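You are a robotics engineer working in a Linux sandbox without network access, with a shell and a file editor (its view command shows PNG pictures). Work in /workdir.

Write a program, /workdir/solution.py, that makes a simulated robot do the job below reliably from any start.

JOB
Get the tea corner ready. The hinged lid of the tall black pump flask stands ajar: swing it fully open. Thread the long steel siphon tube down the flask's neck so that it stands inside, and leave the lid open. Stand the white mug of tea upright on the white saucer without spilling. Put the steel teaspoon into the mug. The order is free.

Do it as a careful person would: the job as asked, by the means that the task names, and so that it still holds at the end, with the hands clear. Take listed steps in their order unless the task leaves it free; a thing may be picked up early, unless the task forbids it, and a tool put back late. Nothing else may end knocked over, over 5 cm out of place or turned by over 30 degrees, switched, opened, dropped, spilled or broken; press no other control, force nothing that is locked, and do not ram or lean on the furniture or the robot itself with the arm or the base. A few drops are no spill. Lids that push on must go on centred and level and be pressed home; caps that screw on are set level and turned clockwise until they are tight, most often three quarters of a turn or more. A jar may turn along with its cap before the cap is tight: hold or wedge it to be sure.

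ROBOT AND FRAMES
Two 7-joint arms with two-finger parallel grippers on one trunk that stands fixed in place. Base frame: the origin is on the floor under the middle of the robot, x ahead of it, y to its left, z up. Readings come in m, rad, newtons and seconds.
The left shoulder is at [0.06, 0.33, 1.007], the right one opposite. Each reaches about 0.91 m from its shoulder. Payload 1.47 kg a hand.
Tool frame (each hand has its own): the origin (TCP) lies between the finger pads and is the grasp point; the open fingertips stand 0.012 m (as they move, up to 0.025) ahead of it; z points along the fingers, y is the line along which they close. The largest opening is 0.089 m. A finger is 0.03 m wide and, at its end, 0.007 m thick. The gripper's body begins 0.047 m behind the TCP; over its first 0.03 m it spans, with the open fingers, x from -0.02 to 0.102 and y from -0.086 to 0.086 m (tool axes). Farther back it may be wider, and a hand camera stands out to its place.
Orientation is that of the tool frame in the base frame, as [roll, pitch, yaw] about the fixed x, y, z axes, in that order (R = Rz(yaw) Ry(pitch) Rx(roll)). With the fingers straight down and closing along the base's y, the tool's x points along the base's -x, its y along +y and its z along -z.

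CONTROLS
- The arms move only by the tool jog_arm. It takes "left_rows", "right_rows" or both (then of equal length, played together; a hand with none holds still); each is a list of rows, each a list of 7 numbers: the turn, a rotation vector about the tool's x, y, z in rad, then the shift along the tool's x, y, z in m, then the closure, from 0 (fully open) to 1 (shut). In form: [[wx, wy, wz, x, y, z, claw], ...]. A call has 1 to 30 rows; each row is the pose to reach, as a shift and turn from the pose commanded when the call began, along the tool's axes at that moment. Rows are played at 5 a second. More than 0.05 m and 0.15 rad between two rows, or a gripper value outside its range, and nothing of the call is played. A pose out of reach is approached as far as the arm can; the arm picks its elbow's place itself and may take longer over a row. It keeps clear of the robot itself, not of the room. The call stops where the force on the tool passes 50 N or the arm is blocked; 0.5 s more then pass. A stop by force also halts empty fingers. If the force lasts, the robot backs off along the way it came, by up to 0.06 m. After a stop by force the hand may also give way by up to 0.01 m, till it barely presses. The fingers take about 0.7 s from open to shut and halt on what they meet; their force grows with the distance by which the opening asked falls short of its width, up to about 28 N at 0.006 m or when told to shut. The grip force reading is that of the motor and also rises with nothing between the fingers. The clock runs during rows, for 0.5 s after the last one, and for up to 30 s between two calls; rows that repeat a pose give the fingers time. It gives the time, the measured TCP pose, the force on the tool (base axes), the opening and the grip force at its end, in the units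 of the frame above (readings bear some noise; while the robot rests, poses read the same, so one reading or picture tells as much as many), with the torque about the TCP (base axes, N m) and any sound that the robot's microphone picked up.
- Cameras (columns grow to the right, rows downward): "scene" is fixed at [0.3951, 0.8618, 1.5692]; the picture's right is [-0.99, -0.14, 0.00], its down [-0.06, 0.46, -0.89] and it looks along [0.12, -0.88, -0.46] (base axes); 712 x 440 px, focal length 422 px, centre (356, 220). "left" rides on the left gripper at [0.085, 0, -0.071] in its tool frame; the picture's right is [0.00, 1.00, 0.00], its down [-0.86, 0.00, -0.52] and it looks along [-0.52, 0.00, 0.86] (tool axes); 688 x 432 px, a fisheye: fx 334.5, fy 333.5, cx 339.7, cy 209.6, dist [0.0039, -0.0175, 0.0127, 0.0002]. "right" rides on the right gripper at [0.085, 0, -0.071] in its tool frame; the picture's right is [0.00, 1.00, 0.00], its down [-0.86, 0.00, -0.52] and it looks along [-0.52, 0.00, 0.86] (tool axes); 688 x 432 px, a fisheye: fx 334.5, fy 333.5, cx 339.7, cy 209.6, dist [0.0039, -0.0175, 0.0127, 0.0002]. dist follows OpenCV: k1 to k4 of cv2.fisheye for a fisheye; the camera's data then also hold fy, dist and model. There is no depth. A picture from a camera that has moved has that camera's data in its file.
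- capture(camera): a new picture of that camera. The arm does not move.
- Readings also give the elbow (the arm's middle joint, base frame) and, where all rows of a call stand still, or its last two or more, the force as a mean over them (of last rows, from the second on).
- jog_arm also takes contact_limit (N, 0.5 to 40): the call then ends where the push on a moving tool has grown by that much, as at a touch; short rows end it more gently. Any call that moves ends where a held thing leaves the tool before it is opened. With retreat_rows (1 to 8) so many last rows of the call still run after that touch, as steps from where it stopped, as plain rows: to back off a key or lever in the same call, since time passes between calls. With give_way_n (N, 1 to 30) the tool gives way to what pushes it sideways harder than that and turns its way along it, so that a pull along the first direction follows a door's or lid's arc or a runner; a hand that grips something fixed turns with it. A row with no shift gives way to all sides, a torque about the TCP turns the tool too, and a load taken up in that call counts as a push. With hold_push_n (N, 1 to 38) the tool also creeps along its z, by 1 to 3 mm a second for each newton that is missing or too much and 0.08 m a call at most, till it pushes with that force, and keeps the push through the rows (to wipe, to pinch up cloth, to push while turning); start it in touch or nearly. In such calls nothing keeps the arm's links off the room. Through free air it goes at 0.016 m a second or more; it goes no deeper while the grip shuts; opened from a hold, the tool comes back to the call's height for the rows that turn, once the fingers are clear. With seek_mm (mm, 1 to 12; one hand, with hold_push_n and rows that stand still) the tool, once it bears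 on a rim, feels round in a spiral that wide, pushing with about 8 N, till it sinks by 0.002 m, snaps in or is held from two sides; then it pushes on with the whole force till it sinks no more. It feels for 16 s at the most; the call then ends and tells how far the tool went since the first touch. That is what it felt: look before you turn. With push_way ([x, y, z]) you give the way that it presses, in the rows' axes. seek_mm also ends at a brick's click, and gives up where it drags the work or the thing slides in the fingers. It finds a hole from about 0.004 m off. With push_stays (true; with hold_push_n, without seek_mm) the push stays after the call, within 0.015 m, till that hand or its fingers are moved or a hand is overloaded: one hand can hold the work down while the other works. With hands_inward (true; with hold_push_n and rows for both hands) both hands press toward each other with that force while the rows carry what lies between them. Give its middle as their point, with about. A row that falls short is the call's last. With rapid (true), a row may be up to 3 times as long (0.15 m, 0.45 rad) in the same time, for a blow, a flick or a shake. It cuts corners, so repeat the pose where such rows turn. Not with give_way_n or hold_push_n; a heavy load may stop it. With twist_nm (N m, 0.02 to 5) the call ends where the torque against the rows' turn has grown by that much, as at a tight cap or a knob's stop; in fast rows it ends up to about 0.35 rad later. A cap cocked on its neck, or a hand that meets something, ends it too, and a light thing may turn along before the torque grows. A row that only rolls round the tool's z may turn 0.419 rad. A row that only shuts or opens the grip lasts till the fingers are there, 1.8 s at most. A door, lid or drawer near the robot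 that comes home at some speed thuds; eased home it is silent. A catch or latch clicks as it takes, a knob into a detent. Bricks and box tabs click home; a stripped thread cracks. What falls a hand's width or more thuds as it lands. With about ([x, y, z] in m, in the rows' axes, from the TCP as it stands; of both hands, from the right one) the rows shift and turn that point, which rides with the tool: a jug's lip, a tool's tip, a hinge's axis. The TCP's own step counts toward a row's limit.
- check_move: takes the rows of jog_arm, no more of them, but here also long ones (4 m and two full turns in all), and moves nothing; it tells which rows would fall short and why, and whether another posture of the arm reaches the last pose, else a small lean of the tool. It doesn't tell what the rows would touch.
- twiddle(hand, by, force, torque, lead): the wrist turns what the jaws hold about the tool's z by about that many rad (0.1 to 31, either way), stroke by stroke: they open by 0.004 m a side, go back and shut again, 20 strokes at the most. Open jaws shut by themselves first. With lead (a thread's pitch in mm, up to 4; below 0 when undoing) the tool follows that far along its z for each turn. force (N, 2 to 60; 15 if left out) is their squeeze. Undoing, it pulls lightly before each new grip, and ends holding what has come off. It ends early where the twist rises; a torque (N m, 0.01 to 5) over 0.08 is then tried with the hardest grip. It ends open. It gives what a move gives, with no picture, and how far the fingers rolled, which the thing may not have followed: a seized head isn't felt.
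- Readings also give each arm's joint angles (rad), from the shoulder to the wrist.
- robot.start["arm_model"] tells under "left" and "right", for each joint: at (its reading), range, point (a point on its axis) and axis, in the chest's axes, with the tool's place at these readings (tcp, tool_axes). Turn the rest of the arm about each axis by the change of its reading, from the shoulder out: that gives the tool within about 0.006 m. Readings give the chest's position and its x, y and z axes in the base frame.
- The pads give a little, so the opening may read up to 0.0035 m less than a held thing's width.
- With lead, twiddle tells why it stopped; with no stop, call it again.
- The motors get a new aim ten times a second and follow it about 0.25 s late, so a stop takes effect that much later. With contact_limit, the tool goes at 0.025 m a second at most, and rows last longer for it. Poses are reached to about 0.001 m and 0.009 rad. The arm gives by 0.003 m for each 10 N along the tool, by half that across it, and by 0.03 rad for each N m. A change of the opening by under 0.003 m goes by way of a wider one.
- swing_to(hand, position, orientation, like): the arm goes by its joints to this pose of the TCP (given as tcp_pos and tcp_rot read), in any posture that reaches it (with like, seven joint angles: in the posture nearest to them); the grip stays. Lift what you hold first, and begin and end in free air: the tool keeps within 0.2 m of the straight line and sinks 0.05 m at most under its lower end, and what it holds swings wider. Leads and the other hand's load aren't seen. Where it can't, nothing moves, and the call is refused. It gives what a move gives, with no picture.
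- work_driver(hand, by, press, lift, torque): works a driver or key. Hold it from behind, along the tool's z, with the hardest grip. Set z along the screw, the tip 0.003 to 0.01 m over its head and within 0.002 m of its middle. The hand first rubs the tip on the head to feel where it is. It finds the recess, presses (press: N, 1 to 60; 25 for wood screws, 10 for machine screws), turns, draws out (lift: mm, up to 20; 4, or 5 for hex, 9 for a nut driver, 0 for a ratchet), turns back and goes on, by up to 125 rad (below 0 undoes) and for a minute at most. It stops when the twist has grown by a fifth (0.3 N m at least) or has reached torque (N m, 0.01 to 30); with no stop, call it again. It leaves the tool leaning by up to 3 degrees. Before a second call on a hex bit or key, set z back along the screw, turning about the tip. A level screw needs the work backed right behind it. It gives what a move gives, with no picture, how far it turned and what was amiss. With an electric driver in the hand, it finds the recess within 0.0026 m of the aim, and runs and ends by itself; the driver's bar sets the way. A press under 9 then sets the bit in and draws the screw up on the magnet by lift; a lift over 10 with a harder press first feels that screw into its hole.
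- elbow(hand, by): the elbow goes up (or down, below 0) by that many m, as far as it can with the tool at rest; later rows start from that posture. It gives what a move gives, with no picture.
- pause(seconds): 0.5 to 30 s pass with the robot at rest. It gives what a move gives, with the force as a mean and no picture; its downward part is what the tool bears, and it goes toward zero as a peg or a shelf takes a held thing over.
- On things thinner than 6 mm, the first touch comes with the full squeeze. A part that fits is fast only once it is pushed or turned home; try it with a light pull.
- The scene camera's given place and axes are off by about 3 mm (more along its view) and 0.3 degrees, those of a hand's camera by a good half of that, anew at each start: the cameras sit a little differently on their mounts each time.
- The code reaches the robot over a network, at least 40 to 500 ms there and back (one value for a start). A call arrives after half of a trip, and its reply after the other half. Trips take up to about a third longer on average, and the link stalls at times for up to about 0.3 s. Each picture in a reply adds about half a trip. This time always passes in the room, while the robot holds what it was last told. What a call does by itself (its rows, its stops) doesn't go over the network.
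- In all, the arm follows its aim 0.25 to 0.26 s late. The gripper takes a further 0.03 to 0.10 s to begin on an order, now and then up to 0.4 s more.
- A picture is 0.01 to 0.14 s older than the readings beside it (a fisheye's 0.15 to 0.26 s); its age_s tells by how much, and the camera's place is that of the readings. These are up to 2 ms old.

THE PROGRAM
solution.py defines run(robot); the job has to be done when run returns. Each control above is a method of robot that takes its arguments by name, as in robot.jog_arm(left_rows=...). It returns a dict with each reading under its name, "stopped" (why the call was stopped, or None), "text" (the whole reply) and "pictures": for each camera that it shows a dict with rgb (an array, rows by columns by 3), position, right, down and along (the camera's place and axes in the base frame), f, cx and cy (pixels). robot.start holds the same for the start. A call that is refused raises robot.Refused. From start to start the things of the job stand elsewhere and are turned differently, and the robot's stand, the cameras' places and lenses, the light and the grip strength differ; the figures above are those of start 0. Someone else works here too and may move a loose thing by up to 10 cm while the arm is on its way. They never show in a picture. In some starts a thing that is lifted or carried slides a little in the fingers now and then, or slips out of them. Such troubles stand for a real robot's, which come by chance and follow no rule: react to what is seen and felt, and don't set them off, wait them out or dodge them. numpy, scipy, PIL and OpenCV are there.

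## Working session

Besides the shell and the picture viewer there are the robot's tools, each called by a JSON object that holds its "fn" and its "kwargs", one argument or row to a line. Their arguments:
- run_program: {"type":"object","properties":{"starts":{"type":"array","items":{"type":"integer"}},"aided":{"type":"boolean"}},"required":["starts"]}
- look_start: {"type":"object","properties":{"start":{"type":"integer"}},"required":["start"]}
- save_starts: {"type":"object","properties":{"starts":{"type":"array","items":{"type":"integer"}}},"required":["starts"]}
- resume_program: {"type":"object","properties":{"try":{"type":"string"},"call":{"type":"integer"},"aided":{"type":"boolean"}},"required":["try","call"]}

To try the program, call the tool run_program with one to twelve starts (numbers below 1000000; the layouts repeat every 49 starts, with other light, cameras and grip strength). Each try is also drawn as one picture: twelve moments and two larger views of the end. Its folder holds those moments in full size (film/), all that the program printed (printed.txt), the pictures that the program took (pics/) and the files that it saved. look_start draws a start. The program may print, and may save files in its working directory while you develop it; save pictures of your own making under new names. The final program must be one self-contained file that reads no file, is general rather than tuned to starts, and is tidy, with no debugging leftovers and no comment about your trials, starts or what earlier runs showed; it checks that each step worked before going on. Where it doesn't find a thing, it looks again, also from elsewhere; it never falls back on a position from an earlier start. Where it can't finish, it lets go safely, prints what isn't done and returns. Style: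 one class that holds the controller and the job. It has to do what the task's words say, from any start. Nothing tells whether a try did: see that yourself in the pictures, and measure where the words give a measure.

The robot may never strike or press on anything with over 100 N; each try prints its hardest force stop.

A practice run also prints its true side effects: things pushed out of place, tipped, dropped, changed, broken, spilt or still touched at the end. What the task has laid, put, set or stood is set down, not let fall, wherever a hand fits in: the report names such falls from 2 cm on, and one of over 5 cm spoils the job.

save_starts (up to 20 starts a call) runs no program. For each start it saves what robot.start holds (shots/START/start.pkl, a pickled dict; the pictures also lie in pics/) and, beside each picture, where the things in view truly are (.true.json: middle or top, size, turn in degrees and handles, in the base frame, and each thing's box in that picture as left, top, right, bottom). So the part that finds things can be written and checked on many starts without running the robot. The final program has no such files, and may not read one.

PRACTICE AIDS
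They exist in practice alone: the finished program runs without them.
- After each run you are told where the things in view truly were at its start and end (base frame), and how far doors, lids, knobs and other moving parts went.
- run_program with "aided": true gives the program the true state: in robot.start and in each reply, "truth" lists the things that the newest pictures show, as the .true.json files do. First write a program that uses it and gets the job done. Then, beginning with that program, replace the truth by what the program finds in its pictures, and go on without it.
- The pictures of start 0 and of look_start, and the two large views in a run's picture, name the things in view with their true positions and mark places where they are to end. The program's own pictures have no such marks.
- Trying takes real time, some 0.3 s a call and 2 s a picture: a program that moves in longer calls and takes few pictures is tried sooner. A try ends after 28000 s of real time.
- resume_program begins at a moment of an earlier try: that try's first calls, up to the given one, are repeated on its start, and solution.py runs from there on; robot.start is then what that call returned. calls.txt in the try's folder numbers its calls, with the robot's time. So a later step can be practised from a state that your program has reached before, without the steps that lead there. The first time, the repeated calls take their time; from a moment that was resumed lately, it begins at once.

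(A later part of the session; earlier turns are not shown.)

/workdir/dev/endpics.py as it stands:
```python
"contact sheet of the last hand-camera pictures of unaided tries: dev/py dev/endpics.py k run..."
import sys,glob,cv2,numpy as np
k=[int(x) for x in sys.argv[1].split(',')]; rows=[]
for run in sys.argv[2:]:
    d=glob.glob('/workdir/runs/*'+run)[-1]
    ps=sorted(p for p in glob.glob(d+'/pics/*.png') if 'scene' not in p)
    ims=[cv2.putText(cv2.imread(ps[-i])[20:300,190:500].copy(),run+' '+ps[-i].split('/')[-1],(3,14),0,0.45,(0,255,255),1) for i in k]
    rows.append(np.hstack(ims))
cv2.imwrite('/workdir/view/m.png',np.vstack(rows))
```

{"fn": "run_program", "kwargs": {
  "starts": [1080,1081,1082,1083,1084,1085,1086,1087,1088,1089,1090,1091]
}}

```text
start 1080: the program ran to its end; ended at 336 s after 164 calls; force stops 0; side effects: none; picture: runs/043_start1080/film.png
truly, at the start (base frame, m): far flask lid middle [0.754, -0.278, 1.243], turned to 34.3 degrees (shut 0.0, open 95.0); flask siphon middle [0.518, -0.097, 0.915], turned 148.0 degrees; mug middle [0.682, 0.228, 0.945], turned -165.0 degrees; saucer middle [0.507, 0.206, 0.911], turned 78.0 degrees; teaspoon middle [0.59, 0.07, 0.907], turned 0.0 degrees; far flask pump middle [0.729, -0.29, 1.251], slid to -0.0 (shut 0.0, open 0.022)
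truly, at the end (base frame, m): far flask lid middle [0.674, -0.314, 1.263], turned to 95.0 degrees (shut 0.0, open 95.0); flask siphon middle [0.766, -0.276, 1.074], turned 111.0 degrees; mug middle [0.481, 0.202, 0.952], turned -166.0 degrees; saucer middle [0.507, 0.206, 0.911], turned 78.0 degrees; teaspoon middle [0.516, 0.183, 0.981], turned 143.0 degrees
truly, parts that move: far flask lid turns from 0 (shut) to 95 (open) degrees: 34.3 at the start, 34.1 to 95 on the way, 95 at the end; far flask pump slides from 0 (shut) to 22 (open) mm: -0 at the start, -0 to -0 on the way, -0 at the end; soap bottle flip cap turns from 0 (shut) to 160 (open) degrees: 152 at the start, 152 to 152 on the way, 152 at the end; tap lever turns from 0 (shut) to 45 (open) degrees: -0 at the start, -0 to -0 on the way, -0 at the end; far window handle turns from 0 (shut) to 90 (open) degrees: 0 at the start, 0 to 0 on the way, 0 at the end; tap spout turns from 0 (shut) to 115 (open) degrees: 0 at the start, 0 to 0 on the way, 0 at the end
Trouble: the mug slid down onto the counter.
The tea corner is ready.

start 1081: the program ran to its end; ended at 320 s after 135 calls; force stops 0; side effects: none; picture: runs/043_start1081/film.png
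truly, at the start (base frame, m): far flask lid middle [0.57, -0.26, 1.243], turned to 34.3 degrees (shut 0.0, open 95.0); flask siphon middle [0.368, -0.097, 0.915], turned 148.0 degrees; flask top [0.573, -0.268, 0.949], turned 20.0 degrees; mug middle [0.53, 0.215, 0.945], turned -74.0 degrees; saucer middle [0.326, 0.22, 0.911], turned 15.0 degrees; teaspoon middle [0.377, 0.07, 0.907], turned -9.0 degrees; pump flask middle [0.578, -0.28, 1.046], turned 20.0 degrees; far flask pump middle [0.561, -0.235, 1.251], slid to -0.0 (shut 0.0, open 0.022); bottle cap middle [0.626, 0.064, 1.187], turned -140.0 degrees; soap bottle flip cap middle [0.705, 0.204, 1.106], turned to 152.0 degrees (shut 0.0, open 160.0); bottle cap middle [0.703, 0.138, 1.187], turned -132.0 degrees; tap spout middle [0.701, 0.546, 1.162], turned to 0.0 degrees (shut 0.0, open 115.0); water bottle middle [0.626, 0.064, 1.045], turned -140.0 degrees
truly, at the end (base frame, m): far flask lid middle [0.541, -0.179, 1.263], turned to 95.0 degrees (shut 0.0, open 95.0); flask siphon middle [0.576, -0.263, 1.074], turned -126.0 degrees; flask top [0.572, -0.268, 0.949], turned 19.0 degrees; mug middle [0.33, 0.202, 0.952], turned -74.0 degrees; saucer middle [0.326, 0.22, 0.911], turned 15.0 degrees; teaspoon middle [0.335, 0.206, 0.974], turned 144.0 degrees
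truly, parts that move: far flask lid turns from 0 (shut) to 95 (open) degrees: 34.3 at the start, 34.3 to 95 on the way, 95 at the end; far flask pump slides from 0 (shut) to 22 (open) mm: -0 at the start, -0 to -0 on the way, -0 at the end; soap bottle flip cap turns from 0 (shut) to 160 (open) degrees: 152 at the start, 152 to 152 on the way, 152 at the end; tap spout turns from 0 (shut) to 115 (open) degrees: 0 at the start, 0 to 0 on the way, 0 at the end; tap lever turns from 0 (shut) to 45 (open) degrees: -0 at the start, -0 to -0 on the way, -0 at the end
The tea corner is ready.

start 1082: the program ran to its end; ended at 318 s after 165 calls; force stops 0; side effects: none; picture: runs/043_start1082/film.png
truly, at the start (base frame, m): far flask lid middle [0.669, -0.232, 1.243], turned to 34.3 degrees (shut 0.0, open 95.0); flask siphon middle [0.418, -0.097, 0.915], turned 148.0 degrees; mug middle [0.564, 0.22, 0.945], turned -2.0 degrees; saucer middle [0.406, 0.199, 0.911], turned 86.0 degrees; teaspoon middle [0.507, -0.02, 0.907], turned 100.0 degrees; pump flask middle [0.685, -0.218, 1.046], turned 131.0 degrees; bottle cap middle [0.676, 0.064, 1.187], turned -140.0 degrees
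truly, at the end (base frame, m): far flask lid middle [0.604, -0.289, 1.263], turned to 95.0 degrees (shut 0.0, open 95.0); flask siphon middle [0.68, -0.231, 1.074], turned 118.0 degrees; mug middle [0.424, 0.2, 0.952], turned -1.0 degrees; saucer middle [0.406, 0.199, 0.911], turned 86.0 degrees; teaspoon middle [0.415, 0.181, 0.975], turned 124.0 degrees; far flask pump middle [0.589, -0.303, 1.243], slid to -0.0 (shut 0.0, open 0.022); pump flask middle [0.685, -0.218, 1.046], turned 131.0 degrees
truly, parts that move: far flask lid turns from 0 (shut) to 95 (open) degrees: 34.3 at the start, 34.3 to 95 on the way, 95 at the end; soap bottle flip cap turns from 0 (shut) to 160 (open) degrees: 152 at the start, 152 to 152 on the way, 152 at the end; tap spout turns from 0 (shut) to 115 (open) degrees: 0 at the start, 0 to 0 on the way, 0 at the end; far window handle turns from 0 (shut) to 90 (open) degrees: 0 at the start, 0 to 0 on the way, 0 at the end; far flask pump slides from 0 (shut) to 22 (open) mm: -0 at the start, -0 to -0 on the way, -0 at the end; tap lever turns from 0 (shut) to 45 (open) degrees: -0 at the start, -0 to -0 on the way, -0 at the end
Trouble: the spoon is no longer where it was.
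Trouble: the spoon slipped out of the fingers.
The tea corner is ready.

start 1083: the program ran to its end; ended at 259 s after 134 calls; force stops 0; side effects: none; picture: runs/043_start1083/film.png
truly, at the start (base frame, m): far flask lid middle [0.599, -0.129, 1.243], turned to 34.3 degrees (shut 0.0, open 95.0); flask siphon middle [0.418, -0.097, 0.915], turned 148.0 degrees; mug middle [0.617, 0.198, 0.945], turned 83.0 degrees; saucer middle [0.43, 0.19, 0.911], turned -90.0 degrees; teaspoon middle [0.49, 0.07, 0.907], turned 0.0 degrees; far flask pump middle [0.572, -0.13, 1.251], slid to -0.0 (shut 0.0, open 0.022); pump flask middle [0.62, -0.127, 1.046], turned 94.0 degrees; bottle cap middle [0.676, 0.064, 1.187], turned -140.0 degrees
truly, at the end (base frame, m): far flask lid middle [0.512, -0.134, 1.263], turned to 95.0 degrees (shut 0.0, open 95.0); flask siphon middle [0.605, -0.126, 1.074], turned 100.0 degrees; mug middle [0.432, 0.21, 0.952], turned 83.0 degrees; saucer middle [0.43, 0.19, 0.911], turned -90.0 degrees; teaspoon middle [0.441, 0.171, 0.977], turned 125.0 degrees; far flask pump middle [0.492, -0.136, 1.243], slid to -0.0 (shut 0.0, open 0.022); pump flask middle [0.62, -0.127, 1.046], turned 94.0 degrees
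truly, parts that move: far flask lid turns from 0 (shut) to 95 (open) degrees: 34.3 at the start, 34.3 to 95 on the way, 95 at the end; far flask pump slides from 0 (shut) to 22 (open) mm: -0 at the start, -0 to -0 on the way, -0 at the end; soap bottle flip cap turns from 0 (shut) to 160 (open) degrees: 152 at the start, 152 to 152 on the way, 152 at the end; tap spout turns from 0 (shut) to 115 (open) degrees: 0 at the start, 0 to 0 on the way, 0 at the end; far window handle turns from 0 (shut) to 90 (open) degrees: 0 at the start, 0 to 0 on the way, 0 at the end; tap lever turns from 0 (shut) to 45 (open) degrees: -0 at the start, -0 to -0 on the way, -0 at the end
The tea corner is ready.

start 1084: the program ran to its end; ended at 295 s after 136 calls; force stops 0; side effects: none; picture: runs/043_start1084/film.png
truly, at the start (base frame, m): far flask lid middle [0.639, -0.203, 1.243], turned to 34.3 degrees (shut 0.0, open 95.0); flask siphon middle [0.418, -0.097, 0.915], turned 148.0 degrees; mug middle [0.585, 0.205, 0.945], turned -137.0 degrees; saucer middle [0.383, 0.195, 0.911], turned 176.0 degrees; teaspoon middle [0.49, 0.07, 0.907], turned 0.0 degrees; pump flask middle [0.655, -0.189, 1.046], turned 133.0 degrees; bottle cap middle [0.676, 0.064, 1.187], turned -140.0 degrees
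truly, at the end (base frame, m): far flask lid middle [0.575, -0.262, 1.263], turned to 95.0 degrees (shut 0.0, open 95.0); flask siphon middle [0.65, -0.202, 1.074], turned 100.0 degrees; mug middle [0.37, 0.182, 0.952], turned -137.0 degrees; saucer middle [0.383, 0.195, 0.911], turned 176.0 degrees; teaspoon middle [0.4, 0.176, 0.978], turned 131.0 degrees; far flask pump middle [0.56, -0.276, 1.243], slid to -0.0 (shut 0.0, open 0.022); pump flask middle [0.655, -0.189, 1.046], turned 133.0 degrees
truly, parts that move: far flask lid turns from 0 (shut) to 95 (open) degrees: 34.3 at the start, 34.3 to 95 on the way, 95 at the end; soap bottle flip cap turns from 0 (shut) to 160 (open) degrees: 152 at the start, 152 to 152 on the way, 152 at the end; tap spout turns from 0 (shut) to 115 (open) degrees: 0 at the start, 0 to 0 on the way, 0 at the end; far window handle turns from 0 (shut) to 90 (open) degrees: 0 at the start, 0 to 0 on the way, 0 at the end; far flask pump slides from 0 (shut) to 22 (open) mm: -0 at the start, -0 to -0 on the way, -0 at the end; tap lever turns from 0 (shut) to 45 (open) degrees: -0 at the start, -0 to -0 on the way, -0 at the end
The tea corner is ready.

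start 1085: the program ran to its end; ended at 286 s after 133 calls; force stops 0; side effects: none; picture: runs/043_start1085/film.png
truly, at the start (base frame, m): far flask lid middle [0.695, -0.236, 1.243], turned to 34.3 degrees (shut 0.0, open 95.0); flask siphon middle [0.518, -0.097, 0.915], turned 148.0 degrees; mug middle [0.699, 0.225, 0.945], turned -116.0 degrees; saucer middle [0.529, 0.211, 0.911], turned 96.0 degrees; teaspoon middle [0.659, -0.036, 0.907], turned 100.0 degrees; far flask pump middle [0.69, -0.21, 1.251], slid to -0.0 (shut 0.0, open 0.022); pump flask middle [0.7, -0.257, 1.046], turned 12.0 degrees
truly, at the end (base frame, m): far flask lid middle [0.677, -0.151, 1.263], turned to 95.0 degrees (shut 0.0, open 95.0); flask siphon middle [0.696, -0.242, 1.074], turned -127.0 degrees; mug middle [0.52, 0.194, 0.952], turned -116.0 degrees; saucer middle [0.529, 0.211, 0.911], turned 96.0 degrees; teaspoon middle [0.534, 0.194, 0.974], turned 78.0 degrees; far flask pump middle [0.673, -0.132, 1.243], slid to -0.0 (shut 0.0, open 0.022)
truly, parts that move: far flask lid turns from 0 (shut) to 95 (open) degrees: 34.3 at the start, 34.3 to 95 on the way, 95 at the end; far flask pump slides from 0 (shut) to 22 (open) mm: -0 at the start, -0 to -0 on the way, -0 at the end; soap bottle flip cap turns from 0 (shut) to 160 (open) degrees: 152 at the start, 152 to 152 on the way, 152 at the end; tap lever turns from 0 (shut) to 45 (open) degrees: -0 at the start, -0 to -0 on the way, -0 at the end; far window handle turns from 0 (shut) to 90 (open) degrees: 0 at the start, 0 to 0 on the way, 0 at the end; tap spout turns from 0 (shut) to 115 (open) degrees: 0 at the start, 0 to 0 on the way, 0 at the end
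The tea corner is ready.

start 1086: the program ran to its end; ended at 392 s after 182 calls; force stops 0; side effects: none; picture: runs/043_start1086/film.png
truly, at the start (base frame, m): far flask lid middle [0.611, -0.175, 1.243], turned to 34.3 degrees (shut 0.0, open 95.0); flask siphon middle [0.468, -0.097, 0.915], turned 148.0 degrees; mug middle [0.667, 0.184, 0.945], turned -170.0 degrees; saucer middle [0.48, 0.19, 0.911], turned -90.0 degrees; teaspoon middle [0.517, 0.066, 0.907], turned -175.0 degrees; pump flask middle [0.616, -0.196, 1.046], turned 12.0 degrees; far flask pump middle [0.606, -0.149, 1.251], slid to -0.0 (shut 0.0, open 0.022)
truly, at the end (base frame, m): far flask lid middle [0.594, -0.09, 1.263], turned to 95.0 degrees (shut 0.0, open 95.0); flask siphon middle [0.608, -0.187, 1.074], turned -109.0 degrees; mug middle [0.458, 0.188, 0.952], turned -170.0 degrees; saucer middle [0.48, 0.19, 0.911], turned -90.0 degrees; teaspoon middle [0.495, 0.186, 0.976], turned 146.0 degrees; pump flask middle [0.616, -0.196, 1.046], turned 11.0 degrees
truly, parts that move: far flask lid turns from 0 (shut) to 95 (open) degrees: 34.3 at the start, 34.3 to 95 on the way, 95 at the end; far flask pump slides from 0 (shut) to 22 (open) mm: -0 at the start, -0 to -0 on the way, -0 at the end; soap bottle flip cap turns from 0 (shut) to 160 (open) degrees: 152 at the start, 152 to 152 on the way, 152 at the end; far window handle turns from 0 (shut) to 90 (open) degrees: 0 at the start, 0 to 0 on the way, 0 at the end; tap lever turns from 0 (shut) to 45 (open) degrees: -0 at the start, -0 to -0 on the way, -0 at the end; tap spout turns from 0 (shut) to 115 (open) degrees: 0 at the start, 0 to 0 on the way, 0 at the end
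Trouble: the siphon has been moved.
Trouble: the siphon has been moved.
Trouble: the spoon is no longer where it was.
The tea corner is ready.

start 1087: the program ran to its end; ended at 416 s after 158 calls; force stops 0; side effects: none; picture: runs/043_start1087/film.png
truly, at the start (base frame, m): far flask lid middle [0.617, -0.612, 1.243], turned to 34.3 degrees (shut 0.0, open 95.0); flask siphon middle [0.318, -0.447, 0.915], turned 148.0 degrees; mug middle [0.5, -0.141, 0.945], turned 90.0 degrees; saucer middle [0.305, -0.136, 0.911], turned -119.0 degrees; teaspoon middle [0.477, -0.417, 0.907], turned -161.0 degrees; tap spout middle [0.651, 0.196, 1.162], turned to 0.0 degrees (shut 0.0, open 115.0); tray middle [0.752, 0.157, 1.042], turned -90.0 degrees; tap lever middle [0.684, 0.067, 0.974], turned to -0.0 degrees (shut 0.0, open 45.0); sponge middle [0.699, 0.53, 0.935]
truly, at the end (base frame, m): far flask lid middle [0.701, -0.594, 1.263], turned to 95.0 degrees (shut 0.0, open 95.0); flask siphon middle [0.606, -0.615, 1.074], turned -179.0 degrees; mug middle [0.303, -0.115, 0.952], turned 90.0 degrees; saucer middle [0.305, -0.136, 0.911], turned -119.0 degrees; teaspoon middle [0.301, -0.153, 0.974], turned 87.0 degrees; small dessert spoon middle [0.363, 0.76, 0.993], turned -94.0 degrees; black-handled spoon middle [0.382, 0.765, 1.001], turned -112.0 degrees
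truly, parts that move: far flask lid turns from 0 (shut) to 95 (open) degrees: 34.3 at the start, 34.3 to 95 on the way, 95 at the end; tap spout turns from 0 (shut) to 115 (open) degrees: 0 at the start, 0 to 0 on the way, 0 at the end; tap lever turns from 0 (shut) to 45 (open) degrees: -0 at the start, -0 to -0 on the way, -0 at the end; soap bottle flip cap turns from 0 (shut) to 160 (open) degrees: 152 at the start, 152 to 152 on the way, 152 at the end; far flask pump slides from 0 (shut) to 22 (open) mm: -0 at the start, -0 to -0 on the way, -0 at the end; far sliding window slides from 0 (shut) to 520 (open) mm: 0 at the start, 0 to 0 on the way, 0 at the end; fly screen slides from 0 (shut) to 640 (open) mm: 0 at the start, 0 to 0 on the way, 0 at the end; far window handle turns from 0 (shut) to 90 (open) degrees: 0 at the start, 0 to 0 on the way, 0 at the end
Trouble: no safe way found to look.
Trouble: the spoon has been moved.
The tea corner is ready.

start 1088: the program ran to its end; ended at 336 s after 140 calls; force stops 0; side effects: none; picture: runs/043_start1088/film.png
truly, at the start (base frame, m): far flask lid middle [0.672, -0.195, 1.243], turned to 34.3 degrees (shut 0.0, open 95.0); flask siphon middle [0.468, -0.097, 0.915], turned 148.0 degrees; mug middle [0.636, 0.245, 0.945], turned 5.0 degrees; saucer middle [0.424, 0.219, 0.911], turned 73.0 degrees; teaspoon middle [0.561, 0.06, 0.907], turned -85.0 degrees; pump flask middle [0.685, -0.212, 1.046], turned 36.0 degrees; far flask pump middle [0.656, -0.173, 1.251], slid to -0.0 (shut 0.0, open 0.022)
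truly, at the end (base frame, m): far flask lid middle [0.621, -0.124, 1.263], turned to 95.0 degrees (shut 0.0, open 95.0); flask siphon middle [0.682, -0.197, 1.074], turned -117.0 degrees; mug middle [0.441, 0.222, 0.952], turned 5.0 degrees; saucer middle [0.424, 0.219, 0.911], turned 73.0 degrees; teaspoon middle [0.447, 0.22, 0.977], turned 171.0 degrees
truly, parts that move: far flask lid turns from 0 (shut) to 95 (open) degrees: 34.3 at the start, 34.3 to 95 on the way, 95 at the end; far flask pump slides from 0 (shut) to 22 (open) mm: -0 at the start, -0 to -0 on the way, -0 at the end; soap bottle flip cap turns from 0 (shut) to 160 (open) degrees: 152 at the start, 152 to 152 on the way, 152 at the end; tap spout turns from 0 (shut) to 115 (open) degrees: 0 at the start, 0 to 0 on the way, 0 at the end; tap lever turns from 0 (shut) to 45 (open) degrees: -0 at the start, -0 to -0 on the way, -0 at the end; far window handle turns from 0 (shut) to 90 (open) degrees: 0 at the start, 0 to 0 on the way, 0 at the end
The tea corner is ready.

start 1089: the program ran to its end; ended at 304 s after 137 calls; force stops 0; side effects: none; picture: runs/043_start1089/film.png
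truly, at the start (base frame, m): far flask lid middle [0.709, -0.287, 1.243], turned to 34.3 degrees (shut 0.0, open 95.0); flask siphon middle [0.468, -0.097, 0.915], turned 148.0 degrees; flask top [0.707, -0.295, 0.949], turned -14.0 degrees; mug middle [0.651, 0.227, 0.945], turned 48.0 degrees; saucer middle [0.439, 0.203, 0.911], turned -21.0 degrees; teaspoon middle [0.54, 0.07, 0.907], turned 0.0 degrees; pump flask middle [0.704, -0.308, 1.046], turned -14.0 degrees; far flask pump middle [0.716, -0.261, 1.251], slid to -0.0 (shut 0.0, open 0.022)
truly, at the end (base frame, m): far flask lid middle [0.73, -0.203, 1.263], turned to 95.0 degrees (shut 0.0, open 95.0); flask siphon middle [0.71, -0.293, 1.074], turned -131.0 degrees; mug middle [0.452, 0.217, 0.952], turned 48.0 degrees; saucer middle [0.439, 0.203, 0.911], turned -21.0 degrees; teaspoon middle [0.457, 0.184, 0.978], turned 138.0 degrees
truly, parts that move: far flask lid turns from 0 (shut) to 95 (open) degrees: 34.3 at the start, 34.3 to 95 on the way, 95 at the end; far flask pump slides from 0 (shut) to 22 (open) mm: -0 at the start, -0 to -0 on the way, -0 at the end; soap bottle flip cap turns from 0 (shut) to 160 (open) degrees: 152 at the start, 152 to 152 on the way, 152 at the end; tap spout turns from 0 (shut) to 115 (open) degrees: 0 at the start, 0 to 0 on the way, 0 at the end; tap lever turns from 0 (shut) to 45 (open) degrees: -0 at the start, -0 to -0 on the way, -0 at the end; far window handle turns from 0 (shut) to 90 (open) degrees: 0 at the start, 0 to 0 on the way, 0 at the end
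The tea corner is ready.

start 1090: the program ran to its end; ended at 342 s after 181 calls; force stops 0; side effects: none; picture: runs/043_start1090/film.png
truly, at the start (base frame, m): far flask lid middle [0.618, -0.264, 1.243], turned to 34.3 degrees (shut 0.0, open 95.0); flask siphon middle [0.468, -0.097, 0.915], turned 148.0 degrees; mug middle [0.658, 0.195, 0.945], turned -156.0 degrees; saucer middle [0.461, 0.152, 0.911], turned 174.0 degrees; teaspoon middle [0.629, -0.046, 0.907], turned 167.0 degrees; pump flask middle [0.619, -0.243, 1.046], turned 177.0 degrees
truly, at the end (base frame, m): far flask lid middle [0.612, -0.35, 1.263], turned to 95.0 degrees (shut 0.0, open 95.0); flask siphon middle [0.621, -0.255, 1.074], turned 99.0 degrees; mug middle [0.439, 0.14, 0.952], turned -169.0 degrees; saucer middle [0.456, 0.145, 0.911], turned -178.0 degrees; teaspoon middle [0.477, 0.136, 0.975], turned -167.0 degrees; pump flask middle [0.619, -0.243, 1.046], turned 177.0 degrees
truly, parts that move: far flask lid turns from 0 (shut) to 95 (open) degrees: 34.3 at the start, 34.3 to 95 on the way, 95 at the end; soap bottle flip cap turns from 0 (shut) to 160 (open) degrees: 152 at the start, 152 to 152 on the way, 152 at the end; far flask pump slides from 0 (shut) to 22 (open) mm: -0 at the start, -0 to -0 on the way, -0 at the end; far window handle turns from 0 (shut) to 90 (open) degrees: 0 at the start, 0 to 0 on the way, 0 at the end; tap lever turns from 0 (shut) to 45 (open) degrees: -0 at the start, -0 to -0 on the way, -0 at the end; tap spout turns from 0 (shut) to 115 (open) degrees: 0 at the start, 0 to 0 on the way, 0 at the end
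Trouble: the spoon has been moved.
The tea corner is ready.

start 1091: the program ran to its end; ended at 319 s after 143 calls; force stops 0; side effects: none; picture: runs/043_start1091/film.png
truly, at the start (base frame, m): far flask lid middle [0.75, -0.162, 1.243], turned to 34.3 degrees (shut 0.0, open 95.0); flask siphon middle [0.518, -0.097, 0.915], turned 148.0 degrees; mug middle [0.69, 0.259, 0.945], turned -12.0 degrees; saucer middle [0.49, 0.193, 0.911], turned -110.0 degrees; teaspoon middle [0.563, 0.045, 0.907], turned 0.0 degrees
truly, at the end (base frame, m): far flask lid middle [0.824, -0.116, 1.263], turned to 95.0 degrees (shut 0.0, open 95.0); flask siphon middle [0.749, -0.167, 1.074], turned -138.0 degrees; mug middle [0.506, 0.182, 0.952], turned -35.0 degrees; saucer middle [0.49, 0.193, 0.911], turned -110.0 degrees; teaspoon middle [0.512, 0.182, 0.977], turned 153.0 degrees
truly, parts that move: far flask lid turns from 0 (shut) to 95 (open) degrees: 34.3 at the start, 34.3 to 95 on the way, 95 at the end; soap bottle flip cap turns from 0 (shut) to 160 (open) degrees: 152 at the start, 152 to 152 on the way, 152 at the end; far flask pump slides from 0 (shut) to 22 (open) mm: -0 at the start, -0 to -0 on the way, -0 at the end; tap lever turns from 0 (shut) to 45 (open) degrees: -0 at the start, -0 to -0 on the way, -0 at the end; tap spout turns from 0 (shut) to 115 (open) degrees: 0 at the start, 0 to 0 on the way, 0 at the end; far window handle turns from 0 (shut) to 90 (open) degrees: 0 at the start, 0 to 0 on the way, 0 at the end
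The tea corner is ready.
```

```bash
cd /workdir && cat > /tmp/ends.py <<'E'
import sys,glob,cv2,numpy as np
ims=[]
for d in sorted(glob.glob('/workdir/runs/%s_*'%sys.argv[1])):
    im=cv2.imread(d+'/film.png')[650:1000,80:480].copy()
    ims.append(cv2.putText(im,d[-4:],(4,18),0,0.6,(0,255,255),2))
cv2.imwrite('/workdir/view/ends.png',np.vstack([np.hstack(ims[i:i+4]) for i in range(0,12,4)]))
E
dev/py /tmp/ends.py 043; dev/py dev/endpics.py 5,4,3,2,1 start1080 start1087 start1090
```

```text
(no output)
```

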